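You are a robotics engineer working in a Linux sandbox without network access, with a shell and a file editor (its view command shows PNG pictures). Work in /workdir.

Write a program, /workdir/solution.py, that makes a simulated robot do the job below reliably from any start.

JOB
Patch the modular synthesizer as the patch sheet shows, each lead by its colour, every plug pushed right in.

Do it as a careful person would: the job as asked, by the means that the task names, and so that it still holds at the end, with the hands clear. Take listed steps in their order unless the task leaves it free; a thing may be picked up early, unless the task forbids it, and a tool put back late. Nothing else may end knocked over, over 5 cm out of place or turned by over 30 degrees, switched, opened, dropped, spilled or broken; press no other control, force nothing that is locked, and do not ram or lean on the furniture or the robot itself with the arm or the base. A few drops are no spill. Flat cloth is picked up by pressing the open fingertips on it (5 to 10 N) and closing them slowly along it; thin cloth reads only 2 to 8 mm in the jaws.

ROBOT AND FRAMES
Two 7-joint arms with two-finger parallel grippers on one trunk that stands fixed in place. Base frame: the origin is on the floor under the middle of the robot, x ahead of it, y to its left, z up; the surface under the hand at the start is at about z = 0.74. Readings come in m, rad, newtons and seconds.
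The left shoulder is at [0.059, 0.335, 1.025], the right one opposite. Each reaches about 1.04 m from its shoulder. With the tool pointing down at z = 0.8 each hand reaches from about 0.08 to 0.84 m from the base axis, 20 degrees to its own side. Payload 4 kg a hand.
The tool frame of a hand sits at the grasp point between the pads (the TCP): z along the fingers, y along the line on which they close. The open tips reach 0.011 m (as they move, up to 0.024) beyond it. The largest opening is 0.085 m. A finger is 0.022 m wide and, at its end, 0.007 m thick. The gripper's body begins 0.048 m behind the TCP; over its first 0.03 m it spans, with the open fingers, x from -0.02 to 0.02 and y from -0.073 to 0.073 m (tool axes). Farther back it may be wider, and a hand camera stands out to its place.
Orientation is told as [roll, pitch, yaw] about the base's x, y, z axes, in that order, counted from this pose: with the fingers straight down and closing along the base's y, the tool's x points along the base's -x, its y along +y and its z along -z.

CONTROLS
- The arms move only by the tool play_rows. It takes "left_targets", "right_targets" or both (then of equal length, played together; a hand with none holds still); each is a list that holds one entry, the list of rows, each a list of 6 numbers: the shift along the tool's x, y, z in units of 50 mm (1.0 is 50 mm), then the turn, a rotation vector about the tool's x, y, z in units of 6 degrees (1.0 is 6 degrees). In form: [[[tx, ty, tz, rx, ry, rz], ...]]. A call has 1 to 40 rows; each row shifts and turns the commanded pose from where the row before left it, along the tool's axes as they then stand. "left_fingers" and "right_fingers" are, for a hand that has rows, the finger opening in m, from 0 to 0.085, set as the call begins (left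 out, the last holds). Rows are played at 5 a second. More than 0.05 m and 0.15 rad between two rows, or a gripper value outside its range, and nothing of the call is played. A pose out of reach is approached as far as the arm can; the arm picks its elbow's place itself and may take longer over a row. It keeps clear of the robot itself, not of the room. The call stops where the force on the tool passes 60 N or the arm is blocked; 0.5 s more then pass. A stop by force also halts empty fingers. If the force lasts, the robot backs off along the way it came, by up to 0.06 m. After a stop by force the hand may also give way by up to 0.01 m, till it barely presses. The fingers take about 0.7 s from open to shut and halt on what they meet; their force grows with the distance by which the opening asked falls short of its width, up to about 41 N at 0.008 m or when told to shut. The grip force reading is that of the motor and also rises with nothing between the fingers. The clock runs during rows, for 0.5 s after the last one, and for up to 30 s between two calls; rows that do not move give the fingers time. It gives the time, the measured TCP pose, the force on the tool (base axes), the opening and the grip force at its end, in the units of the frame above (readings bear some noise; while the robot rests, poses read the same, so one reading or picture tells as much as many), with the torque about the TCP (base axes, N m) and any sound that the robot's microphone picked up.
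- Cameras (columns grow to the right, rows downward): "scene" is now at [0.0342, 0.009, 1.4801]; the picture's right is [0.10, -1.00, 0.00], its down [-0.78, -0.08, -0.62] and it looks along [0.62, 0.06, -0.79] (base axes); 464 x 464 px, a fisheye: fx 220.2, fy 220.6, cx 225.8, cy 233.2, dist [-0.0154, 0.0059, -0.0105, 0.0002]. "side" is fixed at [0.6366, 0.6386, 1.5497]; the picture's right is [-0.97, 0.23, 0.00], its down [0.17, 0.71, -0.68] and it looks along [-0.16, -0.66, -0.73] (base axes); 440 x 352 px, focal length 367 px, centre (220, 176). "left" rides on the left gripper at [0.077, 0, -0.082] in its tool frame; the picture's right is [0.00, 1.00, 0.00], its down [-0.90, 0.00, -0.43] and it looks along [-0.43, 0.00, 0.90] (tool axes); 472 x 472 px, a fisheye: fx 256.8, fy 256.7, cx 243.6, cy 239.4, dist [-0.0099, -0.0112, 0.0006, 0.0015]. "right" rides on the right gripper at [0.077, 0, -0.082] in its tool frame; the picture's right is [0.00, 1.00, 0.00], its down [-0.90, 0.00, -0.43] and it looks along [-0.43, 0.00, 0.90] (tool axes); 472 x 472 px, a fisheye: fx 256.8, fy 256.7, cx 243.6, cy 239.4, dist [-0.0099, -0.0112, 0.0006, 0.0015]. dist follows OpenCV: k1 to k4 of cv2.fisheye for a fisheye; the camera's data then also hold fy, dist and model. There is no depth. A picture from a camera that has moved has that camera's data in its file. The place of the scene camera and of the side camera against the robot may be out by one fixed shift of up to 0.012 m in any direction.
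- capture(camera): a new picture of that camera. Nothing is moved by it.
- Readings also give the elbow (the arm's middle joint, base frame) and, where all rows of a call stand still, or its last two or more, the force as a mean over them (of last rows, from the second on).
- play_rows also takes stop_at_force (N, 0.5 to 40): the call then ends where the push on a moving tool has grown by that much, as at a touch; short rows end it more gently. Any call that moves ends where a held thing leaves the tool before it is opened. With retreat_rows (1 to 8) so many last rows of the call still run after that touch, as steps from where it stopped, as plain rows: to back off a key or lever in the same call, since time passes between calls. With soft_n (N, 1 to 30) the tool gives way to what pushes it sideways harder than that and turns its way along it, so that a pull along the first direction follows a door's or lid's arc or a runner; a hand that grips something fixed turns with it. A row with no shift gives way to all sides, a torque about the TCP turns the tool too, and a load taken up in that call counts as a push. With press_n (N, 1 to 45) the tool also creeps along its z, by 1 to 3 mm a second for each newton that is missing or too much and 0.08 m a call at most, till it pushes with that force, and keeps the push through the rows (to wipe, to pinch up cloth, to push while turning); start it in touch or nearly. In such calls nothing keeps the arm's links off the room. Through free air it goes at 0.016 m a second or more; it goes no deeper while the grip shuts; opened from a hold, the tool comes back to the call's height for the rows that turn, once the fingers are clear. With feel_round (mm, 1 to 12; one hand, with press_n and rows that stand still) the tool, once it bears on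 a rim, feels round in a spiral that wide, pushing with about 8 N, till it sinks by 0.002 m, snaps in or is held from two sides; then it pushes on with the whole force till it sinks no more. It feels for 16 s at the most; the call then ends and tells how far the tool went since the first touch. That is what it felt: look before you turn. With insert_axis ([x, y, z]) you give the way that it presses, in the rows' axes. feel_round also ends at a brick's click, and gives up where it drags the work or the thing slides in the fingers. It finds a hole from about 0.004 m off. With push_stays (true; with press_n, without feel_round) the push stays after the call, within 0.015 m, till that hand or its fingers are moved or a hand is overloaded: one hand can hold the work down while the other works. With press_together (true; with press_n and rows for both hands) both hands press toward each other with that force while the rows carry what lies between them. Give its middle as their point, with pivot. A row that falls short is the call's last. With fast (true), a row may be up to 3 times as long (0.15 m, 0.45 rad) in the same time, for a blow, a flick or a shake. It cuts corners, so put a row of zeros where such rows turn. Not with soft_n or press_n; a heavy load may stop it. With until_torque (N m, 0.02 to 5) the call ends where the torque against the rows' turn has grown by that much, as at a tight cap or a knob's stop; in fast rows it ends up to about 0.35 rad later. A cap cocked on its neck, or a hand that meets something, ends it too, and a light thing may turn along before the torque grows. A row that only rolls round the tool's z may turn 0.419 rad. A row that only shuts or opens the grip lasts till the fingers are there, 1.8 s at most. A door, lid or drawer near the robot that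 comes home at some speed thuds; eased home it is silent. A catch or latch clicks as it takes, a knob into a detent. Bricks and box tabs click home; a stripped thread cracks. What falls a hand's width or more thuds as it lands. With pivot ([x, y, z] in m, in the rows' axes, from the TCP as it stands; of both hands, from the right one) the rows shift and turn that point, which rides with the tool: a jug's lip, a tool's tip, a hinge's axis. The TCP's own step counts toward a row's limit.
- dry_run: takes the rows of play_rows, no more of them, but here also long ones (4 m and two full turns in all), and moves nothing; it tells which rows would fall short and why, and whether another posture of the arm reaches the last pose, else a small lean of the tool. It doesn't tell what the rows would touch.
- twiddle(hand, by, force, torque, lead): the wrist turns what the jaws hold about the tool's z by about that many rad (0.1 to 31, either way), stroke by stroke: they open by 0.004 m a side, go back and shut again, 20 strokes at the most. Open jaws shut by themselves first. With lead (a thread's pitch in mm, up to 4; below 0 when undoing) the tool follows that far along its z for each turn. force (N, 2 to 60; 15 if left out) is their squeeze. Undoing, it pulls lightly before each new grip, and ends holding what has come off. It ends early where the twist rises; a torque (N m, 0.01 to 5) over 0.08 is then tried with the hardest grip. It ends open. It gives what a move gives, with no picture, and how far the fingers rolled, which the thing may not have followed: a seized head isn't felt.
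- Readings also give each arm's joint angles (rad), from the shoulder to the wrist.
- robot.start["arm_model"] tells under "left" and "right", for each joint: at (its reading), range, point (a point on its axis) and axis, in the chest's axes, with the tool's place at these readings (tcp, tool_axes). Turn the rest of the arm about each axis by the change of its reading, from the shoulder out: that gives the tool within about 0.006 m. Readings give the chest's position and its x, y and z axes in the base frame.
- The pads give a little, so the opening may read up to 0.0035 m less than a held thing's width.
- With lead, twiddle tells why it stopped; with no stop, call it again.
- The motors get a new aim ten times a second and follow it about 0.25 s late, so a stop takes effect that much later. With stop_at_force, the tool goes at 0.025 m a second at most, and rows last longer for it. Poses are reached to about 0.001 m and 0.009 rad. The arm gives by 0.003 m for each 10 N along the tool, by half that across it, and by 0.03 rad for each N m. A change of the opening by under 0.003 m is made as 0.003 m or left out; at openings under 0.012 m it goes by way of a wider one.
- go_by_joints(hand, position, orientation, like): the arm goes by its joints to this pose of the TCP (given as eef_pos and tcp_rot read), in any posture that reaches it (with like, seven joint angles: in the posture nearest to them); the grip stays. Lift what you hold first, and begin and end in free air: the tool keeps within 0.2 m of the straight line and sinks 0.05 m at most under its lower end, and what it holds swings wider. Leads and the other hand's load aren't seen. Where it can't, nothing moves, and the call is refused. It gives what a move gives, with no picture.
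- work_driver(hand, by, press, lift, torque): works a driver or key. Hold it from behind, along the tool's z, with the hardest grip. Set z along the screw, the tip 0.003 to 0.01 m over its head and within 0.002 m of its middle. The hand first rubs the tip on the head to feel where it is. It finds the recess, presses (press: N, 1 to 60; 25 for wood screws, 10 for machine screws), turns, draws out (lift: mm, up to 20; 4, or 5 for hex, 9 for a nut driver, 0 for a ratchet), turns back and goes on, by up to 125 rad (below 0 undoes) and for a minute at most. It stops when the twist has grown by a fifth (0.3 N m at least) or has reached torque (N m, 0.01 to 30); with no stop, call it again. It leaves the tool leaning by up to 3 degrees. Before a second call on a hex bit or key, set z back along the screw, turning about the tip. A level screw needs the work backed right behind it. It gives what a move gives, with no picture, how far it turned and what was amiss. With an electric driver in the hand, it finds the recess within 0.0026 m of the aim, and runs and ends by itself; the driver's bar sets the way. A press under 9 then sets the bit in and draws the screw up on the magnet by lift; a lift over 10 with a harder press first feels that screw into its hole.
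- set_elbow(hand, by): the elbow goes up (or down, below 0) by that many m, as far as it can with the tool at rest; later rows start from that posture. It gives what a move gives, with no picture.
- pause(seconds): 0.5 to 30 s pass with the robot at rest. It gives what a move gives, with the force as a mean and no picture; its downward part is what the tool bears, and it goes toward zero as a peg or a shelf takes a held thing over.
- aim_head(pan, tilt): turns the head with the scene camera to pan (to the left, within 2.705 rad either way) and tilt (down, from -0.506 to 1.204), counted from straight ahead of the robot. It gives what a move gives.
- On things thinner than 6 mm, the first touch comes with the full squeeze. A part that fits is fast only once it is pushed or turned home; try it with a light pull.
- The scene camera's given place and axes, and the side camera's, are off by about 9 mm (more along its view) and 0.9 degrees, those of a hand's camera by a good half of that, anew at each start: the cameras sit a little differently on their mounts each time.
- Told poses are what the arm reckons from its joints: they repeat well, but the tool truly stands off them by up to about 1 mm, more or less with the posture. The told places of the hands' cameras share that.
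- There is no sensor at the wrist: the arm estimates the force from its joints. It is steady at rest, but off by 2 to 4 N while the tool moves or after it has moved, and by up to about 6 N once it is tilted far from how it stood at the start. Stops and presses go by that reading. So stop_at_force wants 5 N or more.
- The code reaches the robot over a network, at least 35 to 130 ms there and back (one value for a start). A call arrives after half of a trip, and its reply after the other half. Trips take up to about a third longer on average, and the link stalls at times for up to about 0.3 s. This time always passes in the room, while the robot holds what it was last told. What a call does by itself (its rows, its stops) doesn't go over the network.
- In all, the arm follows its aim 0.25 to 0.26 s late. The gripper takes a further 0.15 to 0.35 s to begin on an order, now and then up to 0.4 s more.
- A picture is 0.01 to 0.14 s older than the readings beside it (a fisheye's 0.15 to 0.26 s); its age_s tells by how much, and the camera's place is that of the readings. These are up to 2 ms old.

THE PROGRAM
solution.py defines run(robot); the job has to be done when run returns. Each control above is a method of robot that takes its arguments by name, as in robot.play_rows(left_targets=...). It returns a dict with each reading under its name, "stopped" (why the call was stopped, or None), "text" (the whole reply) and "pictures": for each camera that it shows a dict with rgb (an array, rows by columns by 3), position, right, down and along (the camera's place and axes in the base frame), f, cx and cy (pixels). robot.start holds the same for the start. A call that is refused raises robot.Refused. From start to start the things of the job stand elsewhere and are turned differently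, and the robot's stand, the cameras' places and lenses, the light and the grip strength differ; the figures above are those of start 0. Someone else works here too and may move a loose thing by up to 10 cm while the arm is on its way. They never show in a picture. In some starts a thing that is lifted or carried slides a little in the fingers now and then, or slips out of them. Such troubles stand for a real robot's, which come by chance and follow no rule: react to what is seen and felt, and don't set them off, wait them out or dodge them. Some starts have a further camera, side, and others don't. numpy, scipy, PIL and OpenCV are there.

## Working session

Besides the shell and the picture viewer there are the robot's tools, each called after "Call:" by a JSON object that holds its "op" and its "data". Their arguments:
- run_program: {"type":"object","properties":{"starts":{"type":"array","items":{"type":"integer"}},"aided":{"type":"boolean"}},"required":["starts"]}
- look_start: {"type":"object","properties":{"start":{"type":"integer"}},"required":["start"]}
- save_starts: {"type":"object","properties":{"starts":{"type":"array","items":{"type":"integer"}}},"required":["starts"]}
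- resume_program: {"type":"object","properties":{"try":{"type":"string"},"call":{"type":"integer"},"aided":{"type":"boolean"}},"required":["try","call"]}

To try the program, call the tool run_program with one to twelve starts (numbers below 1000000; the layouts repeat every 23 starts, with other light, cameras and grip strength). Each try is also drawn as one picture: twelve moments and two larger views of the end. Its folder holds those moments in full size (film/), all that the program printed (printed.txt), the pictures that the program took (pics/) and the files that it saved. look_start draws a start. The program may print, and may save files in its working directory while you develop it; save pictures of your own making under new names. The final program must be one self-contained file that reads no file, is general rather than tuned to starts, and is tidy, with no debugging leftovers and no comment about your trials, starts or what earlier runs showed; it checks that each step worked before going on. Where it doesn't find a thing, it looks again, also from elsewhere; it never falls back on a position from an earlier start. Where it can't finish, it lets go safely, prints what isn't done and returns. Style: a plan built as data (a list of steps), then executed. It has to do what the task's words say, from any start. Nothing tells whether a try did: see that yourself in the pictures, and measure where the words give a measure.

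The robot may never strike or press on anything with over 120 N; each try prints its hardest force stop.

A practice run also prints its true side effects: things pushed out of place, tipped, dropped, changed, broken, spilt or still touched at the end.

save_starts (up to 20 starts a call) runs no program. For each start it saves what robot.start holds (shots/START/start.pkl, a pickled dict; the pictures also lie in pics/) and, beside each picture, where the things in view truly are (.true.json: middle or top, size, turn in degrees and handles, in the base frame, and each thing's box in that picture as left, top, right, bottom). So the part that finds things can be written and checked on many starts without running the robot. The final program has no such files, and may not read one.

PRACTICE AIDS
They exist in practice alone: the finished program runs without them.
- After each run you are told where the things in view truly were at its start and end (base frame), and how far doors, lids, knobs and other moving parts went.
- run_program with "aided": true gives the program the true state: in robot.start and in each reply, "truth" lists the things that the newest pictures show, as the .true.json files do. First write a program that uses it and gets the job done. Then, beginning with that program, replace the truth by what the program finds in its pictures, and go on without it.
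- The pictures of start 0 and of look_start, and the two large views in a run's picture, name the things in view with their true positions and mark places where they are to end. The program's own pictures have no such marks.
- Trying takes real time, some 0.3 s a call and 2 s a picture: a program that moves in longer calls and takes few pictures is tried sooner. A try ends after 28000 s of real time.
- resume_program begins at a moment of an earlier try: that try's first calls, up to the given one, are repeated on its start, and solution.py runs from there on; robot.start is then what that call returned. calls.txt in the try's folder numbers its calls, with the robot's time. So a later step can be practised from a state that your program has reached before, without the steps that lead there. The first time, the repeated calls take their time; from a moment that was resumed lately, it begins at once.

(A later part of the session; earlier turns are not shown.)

```bash
cd /workdir && cat src/g_job.py
```

```text
# ---------------------------------------------------------------- the job

class Job:
    def __init__(self, robot):
        self.rig = Rig(robot)
        self.hands, self.active, self.planner = [], None, None
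        self.patch = {}                 # colour: its two jacks
        self.places = {}                # colour: its loose plugs as last seen or expected
        self.seated = {}                # jack: colour
        self.shelf = None               # the tool's pose for putting the held plug down again
        self.tried = Counter()          # how often each way to begin a lead was taken

    def leads(self, seated_plugs):
        """The leads that have so many plugs in their jacks."""
        return [colour for colour, jacks in self.patch.items() if sum(jack in self.seated for jack in jacks) == seated_plugs]

    # ---- looking

    def find_bench(self):
        bench, score = find_panel(View.of(self.rig.last["pictures"]["scene"]))
        for pan in (0.0, 0.6, -0.6, 1.2, -1.2):
            if score > 0.7:
                return bench
            self.rig.call("aim_head", pan=pan, tilt=0.85)
            self.rig.call("pause", seconds=0.5)
            bench, score = find_panel(View.of(self.rig.call("capture", camera="scene")["pictures"]["scene"]))
        raise Trouble("the synthesizer is not in sight")

    def survey(self):
        """Find the synthesizer, read the sheet and see where the leads lie."""
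        bench = self.find_bench()
        hands = [Hand(self.rig, name, bench) for name in HANDS]
        for hand in hands:
            hand.rest(by_joints=True)
        for hand in sorted(hands, key=lambda hand: -np.linalg.norm(hand.shoulder)):
            if hand.strain(tool_at(-0.05, 0.1 * hand.side, HOVER_Z, 25)) <= 0:
                self.use(hand)
                if self.calibrate(hand, 0.06 * hand.side) or self.calibrate(hand, 0.1 * hand.side):
                    self.hands.append(hand)
        if not self.hands:
            raise Trouble("neither hand reaches the synthesizer and makes out its jacks")
        hand = self.use(self.hands[-1])
        for x, y, z in ((-0.03, 0.0, 0.30), (-0.05, 0.04, 0.32), (-0.02, -0.04, 0.28)):
            hand.travel(hand.within_reach(tool_at(x, y, z, 42)), still=2, fingers=0.085)
            self.patch = read_sheet(hand.look().view) or {}
            if self.patch:
                break
        else:
            raise Trouble("the patch sheet could not be read")
        self.places = {colour: [] for colour in self.patch}
        for y in (0.0, 0.2, -0.2):
            if y == 0 or any(len(plugs) < 2 for plugs in self.places.values()):
                sight = self.look_down(hand, -0.12, y, 0.28)
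                self.places = {colour: distinct(plugs + find_plugs([sight], colour), 0.025)[:2] if len(plugs) < 2 else plugs
                               for colour, plugs in self.places.items()}
        self.planner = Planner(self.patch, self.places, self.hands)

    def use(self, hand):
        """Make this the working hand, with the other out of its way."""
        if self.active not in (None, hand):
            self.active.rest()
        self.active = hand
        return hand

    def hand_for(self, pose):
        """Take the hand that best reaches a pose into use."""
        return self.use(min(self.hands, key=lambda hand: abs(hand.strain(pose)) + 0.05 * (hand is not self.active)))

    def calibrate(self, hand, middle):
        """Look at the jacks from several sides to learn where they are and how the camera sits."""
        views, pads, bench = [], None, hand.bench
        for x, y, z, tilt, yaw in ((-0.14, 0, 0.26, 20, 0), (-0.09, 0.07, 0.19, 25, -42), (-0.03, 0, 0.19, 8, 0),
                                   (-0.09, -0.07, 0.19, 25, 42), (-0.06, 0, 0.18, 36, 0)):
            hand.travel(hand.within_reach(hand.bench.inverse() @ bench @ tool_at(x, middle + y, z, tilt, yaw)), still=3, fingers=0.0)
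            views.append(hand.capture())
            if len(views) == 1:
                pads = views[0].placed((hand.bench @ hand.pose).inverse() @ views[0].pose)
                found, score = find_panel(views[0])
                bench = calibrate(views, pads, found, hand.mount)[0] if score > 0.6 else bench
        bench, mount, counts, miss = calibrate(views, pads, bench, hand.mount)
        if sum(count >= 3 for count in counts) < 4 or miss > 0.5:
            return False
        hand.bench, hand.mount = Pose(np.r_[bench.p[:2], TABLE_Z], bench.R), mount
        return True

    def look_down(self, hand, x, y, z=HOVER_Z):
        """A sight of the table round (x, y)."""
        hand.travel(hand.within_reach(tool_at(min(x, -0.045 if abs(y) < PANEL_HALF else 0.03), y, z, 14)), still=2, fingers=0.0)
        return hand.look(self.seated)

    def search(self, colour):
        """Look over the table from several places for the loose plugs of a lead."""
        count = sum(jack not in self.seated for jack in self.patch[colour])
        plugs, middle = [], np.mean([jack_y(jack) for jack in self.patch[colour]])
        for x, y in sorted(((-0.14, 0.0), (-0.1, 0.24), (-0.1, -0.24), (-0.24, 0.1), (-0.24, -0.1)),
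                           key=lambda place: np.hypot(3 * (place[0] + 0.12), place[1] - middle)):
            sight = self.look_down(self.hand_for(tool_at(x, y, 0.25, 14)), x, y, 0.25)
            plugs = distinct(plugs + find_plugs([sight], colour), 0.025)
            if sum(plug.overlap > 0.78 for plug in plugs) >= count:
                break
        if not plugs:
            raise Trouble(f"no loose {colour} plug is in sight")
        return plugs[:count]

    def locate(self, hand, colour, near, count):
        """So many plugs of a lead near a place, measured from three sides."""
        for _ in range(3):
            side = 0.05 if hand.pose.p[1] > near[1] else -0.05
            x = min(near[0], -0.045 if abs(near[1]) < PANEL_HALF + 0.03 else 0.03)
            sights = [self.look_down(hand, x + back, near[1] + left) for back, left in ((0, side), (-0.06, 0), (0, -side))]
            plugs = sorted(find_plugs(sights, colour, near, 0.17),
                           key=lambda plug: np.linalg.norm(plug.pose.p - near) - 0.6 * plug.overlap)[:count]
            if not plugs:
                raise Trouble(f"the {colour} lead is not where it was expected")
            if min(np.linalg.norm((plug.pose.p - near)[:2]) for plug in plugs) < 0.05:
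                break
            near = plugs[0].pose.p
        return [settled(plug, sights) for plug in plugs]

    # ---- handling a plug

    @property
    def obstacles(self):
        return np.vstack([CASE_POINTS, seated_points(self.seated)])

    def close_on(self, colour, grasp):
        """Come down on a plug and shut the jaws."""
        hand = grasp.hand
        hand.travel(raised(grasp.tool), fingers=0.0, still=0)
        hand.travel(backed(grasp.tool, 0.018), step=0.025)
        hand.grip(grasp.opening)
        if hand.go(grasp.tool, step=0.005, stop_at_force=10)["stopped"]:
            raise Trouble(f"the fingers met something beside the {colour} plug")
        hand.grip(0.0)
        if not hand.holds_plug:
            width = hand.opening
            hand.grip(grasp.opening)
            raise Trouble(f"the fingers closed to {1000 * width:.1f} mm, not on the {colour} plug")

    def pick(self, colour, grasp):
        """Take a plug off the table and raise it clear of the patched leads."""
        hand = grasp.hand
        self.close_on(colour, grasp)
        self.shelf = grasp.tool
        grasp.held = grasp.held.shifted(grasp.held.R[:, 2] * max(0.0, hand.opening / 2 - PLUG_HALF - 0.0003))   # it lay on an edge
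        hand.travel(raised(grasp.tool), step=0.02, still=0)

    def check_held(self, colour, grasp):
        hand = grasp.hand
        if not hand.holds_plug:
            raise Trouble(f"the {colour} plug has slipped out of the fingers")
        if share_of(hand.look().view, colour, (hand.pose @ grasp.held)(HELD_SPOTS)) < 0.5:
            raise Trouble(f"the fingers do not hold the {colour} plug as they should")

    def carry(self, grasp, *places, **options):
        """Move the held plug, level and facing the panel, through the places."""
        hand = grasp.hand
        hand.travel(*[hand.within_reach(plug_pose(place, 0.0) @ grasp.held.inverse()) for place in places], **options)

    def lay_down(self, grasp, way):
        """Lift the lead till its other plug hangs free, and lay that on the table with its pin to the panel."""
        (x, y, _), (to_x, to_y, _) = (grasp.hand.pose @ grasp.held).p, way.landing
        x = DETOUR_X if self.seated else min(x, -0.06)
        self.carry(grasp, [x - 0.02, y, 0.2], step=0.02, still=0)
        self.carry(grasp, [x, y, HANG_Z], step=0.005, stop_at_force=14, still=0)
        self.carry(grasp, [x, to_y, HANG_Z], [to_x + HANG_X, to_y, HANG_Z], step=0.018, still=6)
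        self.carry(grasp, [to_x + 0.02, to_y, HANG_Z - 0.08], [to_x - 0.05, to_y, 0.2],
                   [to_x - 0.09, (to_y + jack_y(way.jack)) / 2, CARRY_Z], step=0.02, still=0)

    def press(self, hand, path, force):
        """Push along the jacks' axis while following the path."""
        hand.go(*path, still=2, press_n=force, insert_axis=hand.pose.R[0].tolist())

    def tap(self, hand, aim, clear):
        """Draw back to x = clear and press the pin on the panel with a slight stir.  Gives the x that it gets to."""
        if hand.pose.p[0] > clear + 0.002:
            hand.go(Pose(np.r_[clear - GIVE * TAP_FORCE, hand.pose.p[1:]], aim.R), step=0.012, still=0)
        before = Pose(np.r_[clear, aim.p[1:]], aim.R)
        hand.travel(before, step=0.015)
        hand.settle(before)
        hand.go(aim.shifted([0.004, 0, 0]), step=0.004, still=0, stop_at_force=7)
        stir = ((1, 0), (0, 1), (-1, 0), (0, -1), (1, 0), (0, 1), (-1, 0), (0, -1), (0, 0))
        self.press(hand, [hand.pose.shifted([0, 0.0012 * y, 0.0012 * z]) for y, z in stir], TAP_FORCE)
        return hand.pose.p[0]

    def find_hole(self, hand, home):
        """Try the pin at the jack and then round it, till it goes in.  Home is the tool's pose with the plug right in."""
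        aims, depths = [home.shifted([0, left / 1000, up / 1000]) for left, up in TAPS], []
        on_panel = home.p[0] + BODY_HALF - PIN_TIP
        for aim in aims:
            depths.append(self.tap(hand, aim, min([on_panel - 0.006] + depths) - 0.005))
            if self.rig.heard("snap") or not hand.holds_plug:
                return hand.holds_plug
            if max(depths) > min(on_panel + 0.0045, min(depths) + 0.0035):
                if max(depths) > depths[-1]:
                    self.tap(hand, aims[np.argmax(depths)], min(depths) - 0.005)
                return True
        return False

    def push_home(self, hand, jack):
        """Push the plug in till it snaps, rocking it up and down where it binds."""
        about, rocked = plug_pose(jack_place(jack), 0.0), 0
        for rock in (-5, 5, -10, 10, -15):
            if self.rig.heard("snap") or not hand.holds_plug:
                break
            self.press(hand, [about @ plug_pose(np.zeros(3), 0.0, angle) @ about.inverse() @ hand.pose
                              for angle in np.linspace(0, rock - rocked, 2 + abs(rock - rocked) // 2)[1:]], PUSH_FORCE)
            rocked = rock
        return self.rig.heard("snap")

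    def leave(self, hand):
        """Open the jaws on a seated plug and rise.  The first move takes up what the arm gave under its push."""
        self.shelf = None
        hand.grip(hand.opening + 0.007)
        hand.go(hand.pose.shifted([-0.012, 0, 0.012]), step=0.02, still=0)
        hand.travel(raised(hand.pose), step=0.02, still=0)

    def insert(self, colour, grasp, jack):
        """Bring the held plug to its jack, push it right in and leave it there."""
        hand = grasp.hand
        self.carry(grasp, [-0.05, jack_y(jack), CARRY_Z], step=0.025, still=2)
        self.check_held(colour, grasp)
        self.rig.forget("snap")
        home = seat(jack) @ plug_pose(np.zeros(3), 0.0, -0.7) @ grasp.held.inverse()
        if not (self.find_hole(hand, home) and self.push_home(hand, jack)):
            hand.go(hand.pose.shifted([-0.04, 0, 0]), step=0.008)
            raise Trouble(f"the {colour} plug does not go into its jack")
        self.seated[jack] = colour
        self.leave(hand)

    def grip_seated(self, jack):
        """Grip the plug in a jack.  Gives the grasp."""
        tool = seat(jack) @ grip_on_plug(22)
        grasp = Grasp(self.hand_for(raised(tool)), tool, grip_on_plug(22).inverse(), GRASP_OPENING, 0.0)
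        self.close_on(self.seated[jack], grasp)
        return grasp

    def let_go(self):
        """Put down what the working hand holds, and rise."""
        hand = self.active
        if self.shelf is not None and hand.opening > 0.002:
            if np.linalg.norm(hand.pose.p - self.shelf.p) > 0.02:
                hand.go(raised(hand.pose), raised(self.shelf), backed(self.shelf, 0.025), step=0.025)
                hand.go(backed(self.shelf, 0.001), step=0.005, stop_at_force=8)
            hand.grip(max(GRASP_OPENING, hand.opening + 0.008))
        self.shelf = None
        hand.go(raised(hand.pose), step=0.025)

    # ---- patching a lead

    def ways(self, step, plugs):
        """The ways to begin a lead, with those already tried counted as worse."""
        ways = self.planner.ways(step.colour, plugs, self.leads(2), step.meanwhile)
        for way in ways:
            way.cost += 1.5 * self.tried[step.colour, way.jack, round(way.landing[1], 2) if way.lift else None]
        return sorted(ways, key=lambda way: way.cost)

    def best_of(self, hands, choices, failures):
        """The best hand and choice (cost, plug, jack) among these.  Gives the hand, the choice's number and the grasp or None."""
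        @cache
        def grasp(hand, k):
            return best_grasp(hand, *choices[k][1:], self.obstacles, failures)

        def cost(hand, k):
            effort, plug, jack = choices[k]
            return effort + (hand is not self.active) + (
                grasp(hand, k).cost if grasp(hand, k) else 15 + 15 * (not serves(hand, plug.pose.p, jack)))

        hand, k = min(product(hands, range(len(choices))), key=lambda pair: cost(*pair))
        return hand, k, grasp(hand, k)

    def seat_first(self, step, grasp, way):
        hand, toward = grasp.hand, np.sign(jack_y(way.jack) - way.landing[1])
        self.tried[step.colour, way.jack, round(way.landing[1], 2) if way.lift else None] += 1
        beside = [min(way.landing[0], -0.09), way.landing[1] + 0.07 * toward, PLUG_HALF]
        self.shelf = hand.within_reach(plug_pose(beside, 0.0) @ grasp.held.inverse())
        if way.lift:
            self.lay_down(grasp, way)
        self.insert(step.colour, grasp, way.jack)
        self.places[step.colour] = [Plug(plug_pose(way.landing, 0.0), 0.0)]

    def begin(self, step, plugs, failures):
        """Seat the first plug of a loose lead."""
        def choose(hands):
            ways = self.ways(step, plugs)
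            ways = [next(way for way in ways if way.plug is plug and way.jack == jack)
                    for plug, jack in product(plugs, self.patch[step.colour])]
            hand, k, grasp = self.best_of(hands, [(way.cost + 5 * (0.8 - way.plug.overlap), way.plug, way.jack) for way in ways], failures)
            return hand, ways[k], grasp

        hand, way, _ = choose(self.hands)
        near = np.mean([plug.pose.p for plug in plugs if np.linalg.norm(plug.pose.p - way.plug.pose.p) < 0.08], 0)
        plugs = self.locate(self.use(hand), step.colour, near, 2)
        _, way, grasp = choose([hand])
        if grasp is None:
            raise Trouble(f"the {step.colour} lead lies where the {hand.name} hand cannot grip it")
        self.pick(step.colour, grasp)
        self.seat_first(step, grasp, way)

    def finish(self, step, plugs, failures):
        """Seat the second plug of a lead.  Where it lies badly, the lead is laid down anew first."""
        jack, = (jack for jack in self.patch[step.colour] if jack not in self.seated)
        hand = self.use(self.best_of(self.hands, [(0.0, plugs[0], jack)], failures)[0])
        plug, = self.locate(hand, step.colour, plugs[0].pose.p, 1)
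        other, _, grasp = self.best_of(self.hands, [(0.0, plug, jack)], failures)
        if grasp is None or cover(plug.pose.p, self.planner.spans(self.leads(2))) > 0.7 + self.tried[step.colour] / 2:
            return self.lay_anew(step)
        own = best_grasp(hand, plug, jack, self.obstacles, failures)
        if own is None or own.cost > grasp.cost + 2:
            plug, = self.locate(self.use(other), step.colour, plug.pose.p, 1)
            own = best_grasp(other, plug, jack, self.obstacles, failures)
        if own is None:
            raise Trouble(f"the {step.colour} plug lies where it cannot be gripped")
        self.pick(step.colour, own)
        self.insert(step.colour, own, jack)

    def lay_anew(self, step):
        """Draw the first plug out again, to lay the second down where it can be gripped."""
        self.tried[step.colour] += 1
        jack, = (jack for jack in self.patch[step.colour] if jack in self.seated)
        grasp = self.grip_seated(jack)
        hand, place = grasp.hand, [-0.1, jack_y(jack), PLUG_HALF]
        hand.go(grasp.tool.shifted([-0.035, 0, 0]), step=0.006)
        del self.seated[jack]
        self.rig.forget("pop")
        ways = self.ways(step, [Plug(plug_pose(place, 0.0), 0.0)])
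        self.seat_first(step, grasp, min(ways, key=lambda way: way.cost + 20 * (not serves(hand, place, way.jack))))

    def patch_lead(self, step):
        """Seat a lead's first plug, or both, in as many attempts as it takes, within reason."""
        failures = 0
        for _ in range(ATTEMPTS):
            loose = step.colour in self.leads(0)
            if step.colour in self.leads(2) or (step.action == "begin" and not loose):
                break
            plugs, self.places[step.colour] = self.places[step.colour], []
            try:
                if self.active.cramped:
                    self.active.rest(by_joints=True)
                if not loose and failures >= PATIENCE:
                    failures = 0
                    self.lay_anew(step)
                else:
                    (self.begin if loose else self.finish)(step, plugs or self.search(step.colour), failures)
            except Trouble as trouble:
                print(trouble)
                failures += 1
                self.let_go()

    def inspect(self, _):
        """Look at the patched jacks.  A plug that is not seen there, or may have been pulled, is felt for and pushed."""
        doubtful = dict(self.seated)
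        for x, y in ((0.02, 0.12), (0.02, 0.0), (0.02, -0.12), (-0.02, -0.2), (-0.02, 0.06), (-0.02, 0.2)):
            if any(abs(jack_y(jack) - y) < 0.12 for jack in doubtful):
                pose = tool_at(x, y, 0.235, 28)
                hand = self.hand_for(pose)
                hand.travel(hand.within_reach(pose), still=2, fingers=0.0)
                view = hand.look().view
                doubtful = {jack: colour for jack, colour in doubtful.items() if abs(jack_y(jack) - y) > 0.12
                            or share_of(view, colour, seat(jack)(SEATED_SPOTS)) < 0.8}
        suspects = sorted(self.seated if self.rig.heard("pop") else doubtful)
        self.rig.forget("pop")
        for jack in suspects:
            try:
                hand = self.grip_seated(jack).hand
                self.press(hand, [hand.pose] * 4, PUSH_FORCE)
                self.leave(hand)
            except Trouble as trouble:
                print(trouble)
                if jack in doubtful:
                    self.places[self.seated.pop(jack)] = []
                self.let_go()

    def stand_clear(self):
        if self.active is not None:
            self.let_go()
            self.active.rest()


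def run(robot):
    job = Job(robot)
    actions = {"begin": job.patch_lead, "finish": job.patch_lead, "inspect": job.inspect}
    try:
        job.survey()
        for _ in range(ROUNDS):
            plan = job.planner.plan(job.leads(2), job.leads(1))
            for step in plan:
                actions[step.action](step)
            if len(job.leads(2)) == len(job.patch):
                break
    except Trouble as trouble:
        print(f"giving up: {trouble}")
    try:
        job.stand_clear()
    except Trouble as trouble:
        print(trouble)
    left = [colour for colour in COLOURS if colour not in job.leads(2)]
    print(f"not patched: {', '.join(left)}" if left else "all leads are patched")
```

```bash
cd /workdir && cat src/z_debug.py dev.py ed.py lg.py sv.py t18.py
```

```text
# ================= debugging layer (not part of the final program)
import pickle as _pk, time as _tm
np.set_printoptions(suppress=True,linewidth=220,precision=4)
class _D: job=None; ncap=0; log=[]; truth=None; t0=_tm.time(); ncall=0; held=None; colour=''; keepyaw=False
def _fmt(P): return f"({1000*P.p[0]:.1f},{1000*P.p[1]:.1f},{1000*P.p[2]:.1f}) yaw {yaw_of(P.R[:,0]):.1f} pitch {pitch_of(P):.1f}"
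import builtins as _bi
def _say(*a):
    with open('log.txt','a') as f: _bi.print(f"[{_D.job.rig.last['time_s']:.0f}s c{_D.ncall}]",*a,file=f)
def print(*a): _say('>>',*a)
def _wrap(owner,name,after):
    f=owner[name] if isinstance(owner,dict) else getattr(owner,name)
    def g(*a,**k):
        r=f(*a,**k); after(r,*a,**k); return r
    owner.__setitem__(name,g) if isinstance(owner,dict) else setattr(owner,name,g)
def _true(colour,zmin=-9):
    t=_D.truth
    if not t: return ''
    if isinstance(t,dict): t=t.get('things') or sum([v for v in t.values() if isinstance(v,list)],[])
    h=_D.job.active; out=[]
    for x in t:
        if x['name']==colour+' patch plug':
            a=(x['yaw']+270)%360-180-yaw_of(h.bench.R[:,0]); p=h.bench.inverse()(x['centre']); a=0 if p[2]>0.09 and abs(a)>10 and not _D.keepyaw else a; p=p-0.0025*heading(a)
            if 1000*p[2]>zmin: out.append(f"({1000*p[0]:.1f},{1000*p[1]:.1f},{1000*p[2]:.1f}) yaw {a:.0f} tilt {90-x.get('tilt',0)}")
    return '   TRUE '+' | '.join(out)
def _called(r,rig,control,**k):
    _D.ncall+=1
    if r.get('truth') is not None: _D.truth=r['truth']
    if control=='capture': _D.ncap+=1
    odd={k:v for k,v in r.items() if k=='heard' or 'reach' in k}
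    h=_D.job.active
    if (r.get('stopped') and k.get('stop_at_force')!=7) or odd or 'press_n' in k: _say('   ',control[:4],'press' if 'press_n' in k else '',(r.get('stopped') or '').replace('the force on the tool changed by as much as was asked','F').split(';')[0][11:110],odd or '',_fmt(h.pose@_D.held) if h and _D.held else '',h and np.round(h.reading('wrist_force')).astype(int),_true(_D.colour,80))
_wrap(Rig,'call',_called)
def _dump(): _pk.dump(_D.log,open('log.pkl','wb'))
def _raw(P): return (P.p,P.R)
def _looked(s,h,*a):
    s.n=_D.ncall; _D.log.append(dict(kind='sight',n=s.n,hand=h.name,cam=_raw(s.view.pose),tool=_raw(h.pose),opening=h.opening,bench=_raw(h.bench),truth=_D.truth,seated=dict(_D.job.seated))); _dump()
_wrap(Hand,'look',_looked)
_G=globals()
def _found(r,sights,colour,*a):
    _D.log.append(dict(kind='find',ns=[s.n for s in sights],colour=colour,args=a))
    _say('find',colour,[s.n for s in sights],' | '.join(f'{_fmt(p.pose)} ov {p.overlap:.2f}' for p in r[:3]),_true(colour))
_wrap(_G,'find_plugs',_found)
def _shared(r,view,colour,rows):
    _D.log.append(dict(kind='share',n=_D.ncall,colour=colour,rows=rows,r=r))
    if len(rows)==8 or r<0.8: _say('share',colour,round(r,2),_true(colour) if len(rows)==8 else '')
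_wrap(_G,'share_of',_shared)
_wrap(_G,'settled',lambda r,*a:_say('  settled',_fmt(r.pose),'crowded' if r.crowded else ''))
_wrap(_G,'calibrate',lambda r,*a:_say('calib',r[0].p,round(yaw_of(r[0].R[:,0]),2),1000*r[1].p,Rotation.from_matrix(r[1].R).as_rotvec(True),r[2],round(r[3],3),'real',round(_tm.time()-_D.t0)))
_wrap(Planner,'plan',lambda r,p,d,b:_say('plan',' '.join(s.action[0]+':'+str(s.colour) for s in r)))
_pick=Job.close_on
def _p(j,colour,g):
    _D.held=g.held; _D.colour=colour
    _say('pick',g.hand.name,colour,'lean',round(np.degrees(np.arccos(-g.held.R[2,2])),1),'cost',round(g.cost,1),'q',np.round(g.hand.reading('joint angles'),1)); _pick(j,colour,g)
    _say('  gripped',g.hand.opening,'tool err',(1000*(g.hand.pose.p-g.tool.p)).round(1))
Job.close_on=_p
_bl=Job.seat_first
def _b(j,st,g,w):
    colour=st.colour
    _say('way',colour,'jack',w.jack,'y',round(jack_y(w.jack),3),'lift' if w.lift else 'direct',w.landing[:2],'cost',round(w.cost,1)); _bl(j,st,g,w)
Job.seat_first=_b
_la=Job.lay_anew
def _l(j,st): _say('>> lay anew',st.colour); _la(j,st)
Job.lay_anew=_l
_ch=Job.check_held
def _c(j,colour,g): _D.held=g.held; _ch(j,colour,g)
Job.check_held=_c
_init=Job.__init__
def _i(j,robot): _init(j,robot); _D.job=j
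Job.__init__=_i
_run=run
def run(robot):
    _run(robot); _dump(); _bi.print('seated',len(_D.job.seated),'real',round(_tm.time()-_D.t0))
import glob,json,pickle,sys,os
src=''.join(open(f).read() for f in sorted(glob.glob('/workdir/src/[a-y]_*.py')))
exec(compile(src,'sol','exec'))
np.set_printoptions(suppress=True,linewidth=200,precision=4)
def loadv(png):
    c=json.load(open(png[:-4]+'.json')); c['rgb']=cv2.imread(png)[...,::-1].copy(); return View.of(c)
def save(name,im): cv2.imwrite('/workdir/v/'+name,np.clip(im[...,::-1] if im.ndim==3 else im,0,255).astype(np.uint8))
import functools
@functools.lru_cache(None)
def picmap(run):
    caps=[int(l.split()[0]) for l in open(f'/workdir/runs/{run}/calls.txt') if l.split()[-1]=='capture']
    fs=sorted((f for f in glob.glob(f'/workdir/runs/{run}/pics/*.png') if not os.path.basename(f).startswith('000')),key=lambda f:int(os.path.basename(f).split('_')[0]))
    return dict(zip(caps[len(caps)-len(fs):],fs))
def pic(run,n): return cv2.imread(picmap(run)[n])[...,::-1].copy()
@functools.lru_cache(None)
def runlog(run): return pickle.load(open(f'/workdir/runs/{run}/log.pkl','rb'))
def entry(run,n): return next(e for e in runlog(run) if e['kind']=='sight' and e['n']==n)
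def view_at(run,n): return loadv(picmap(run)[n]).placed(Pose(*entry(run,n)['cam']))
def sight_at(run,n):
    e=entry(run,n); return sight_of(view_at(run,n),Pose(*e['tool']),e['opening'],e['seated'])
def things(t):
    if isinstance(t,dict): t=t.get('things') or sum([v for v in t.values() if isinstance(v,list)],[])
    return t or []
def tile(ims,cols):
    h=max(i.shape[0] for i in ims); w=max(i.shape[1] for i in ims); M=np.zeros((h*((len(ims)+cols-1)//cols),w*cols,3),np.uint8)
    for k,i in enumerate(ims): M[k//cols*h:k//cols*h+i.shape[0],k%cols*w:k%cols*w+i.shape[1]]=np.clip(i,0,255)
    return M
def label(im,t):
    im=np.ascontiguousarray(np.clip(im,0,255).astype(np.uint8)); cv2.putText(im,str(t),(3,13),0,0.45,(255,255,0),1); return im
def sub(f,a,b):
    s=open(f).read(); assert s.count(a)==1,(f,a,s.count(a)); open(f,'w').write(s.replace(a,b))
def between(f,a,b,new):
    s=open(f).read(); i=s.index(a); j=s.index(b,i); open(f,'w').write(s[:i]+new+s[j:])
A,B,C,D,E_,F,G,Z=['src/'+n for n in 'a_head.py b_panel.py c_sheet.py d_plugs.py e_hand.py f_plan.py g_job.py z_debug.py'.split()]
import sys,re
# compact log: lg.py run [from to]
L=open(f'runs/{sys.argv[1]}/log.txt').read().splitlines(); a,b=(map(int,sys.argv[2:4]) if len(sys.argv)>3 else (0,9999))
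for l in L:
    m=re.match(r'\[\d+s c(\d+)\]',l)
    if m and a<=int(m[1])<=b:
        l=re.sub(r'stopped in row (\d+) \(\w+ hand\): ',r'stop r\1 ',l).replace('the force on the tool changed by as much as was asked; the commanded pose is now the measured one','force').replace('; the commanded pose is now the measured one','').replace(' pitch ',' p').replace(' yaw ',' y').replace(' tilt ',' t')
        print(re.sub(' +',' ',l)[:260])
exec(open('dev.py').read())
ims=[]
for a in sys.argv[1:]:
    r,ns=a.split(':')
    for n in ns.split(','):
        n=max(k for k in picmap(r) if k<=int(n))
        im=pic(r,n).astype(np.float32)[:400]; im=255*(im/255)**0.8
        ims.append(label(im,f'{r} {n}'))
save('s.png',tile(ims,3))
exec(open('dev.py').read())
ims=[]
for a in sys.argv[1:]:
    r,n=a.split(':'); n=int(n)
    e=max((e for e in runlog(r) if e['kind']=='find' and max(e['ns'])<=n and len(e['ns'])==3),key=lambda e:max(e['ns']))
    sights=[sight_at(r,k) for k in e['ns']]; near=e['args'][0]
    f=sorted(clear_stretches(sights,e['colour'],near),key=lambda t:-t[0])
    print(a,e['colour'],len(f),[(round(float(q),2),(1000*p.p[:2]).round().tolist(),round(yaw_of(p.R[:,0]))) for q,p in f[:3]])
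    s=sights[1]; im=np.ascontiguousarray(np.clip(s.view.rgb*(0.6+0.6*s.clear[...,None]),0,255).astype(np.uint8))
    for q,p in f[:25]:
        u=s.view.project(p([[0,-0.012,0],[0,0.012,0]])).astype(int); cv2.line(im,tuple(u[0].tolist()),tuple(u[1].tolist()),(255,0,255) if q>f[0][0]-0.05 else (0,255,255),1)
    ims.append(label(im[:330],a))
save('s.png',tile(ims,3))
```

```bash
cd /workdir && python t18.py 025_start17:124 025_start8:132 025_start8:60 025_start12:258 025_start17:58 025_start17:300 2>&1 | tail -8
```

```text
025_start17:124 white 3 [(0.83, [-76.0, 15.0], -60), (0.67, [-74.0, 9.0], -75), (0.67, [-79.0, 20.0], -45)]
025_start8:132 white 17 [(0.97, [-250.0, 4.0], 45), (0.96, [-226.0, 21.0], 30), (0.91, [-182.0, 42.0], 15)]
025_start8:60 blue 19 [(0.96, [-214.0, -100.0], -15), (0.91, [-139.0, -175.0], -15), (0.89, [-200.0, -105.0], -30)]
025_start12:258 yellow 19 [(0.97, [-204.0, 26.0], 60), (0.96, [-198.0, 39.0], 75), (0.93, [-208.0, 18.0], 45)]
025_start17:58 blue 26 [(0.95, [-132.0, -198.0], 0), (0.95, [-102.0, -198.0], 0), (0.95, [-208.0, -202.0], 0)]
025_start17:300 white 0 []
```

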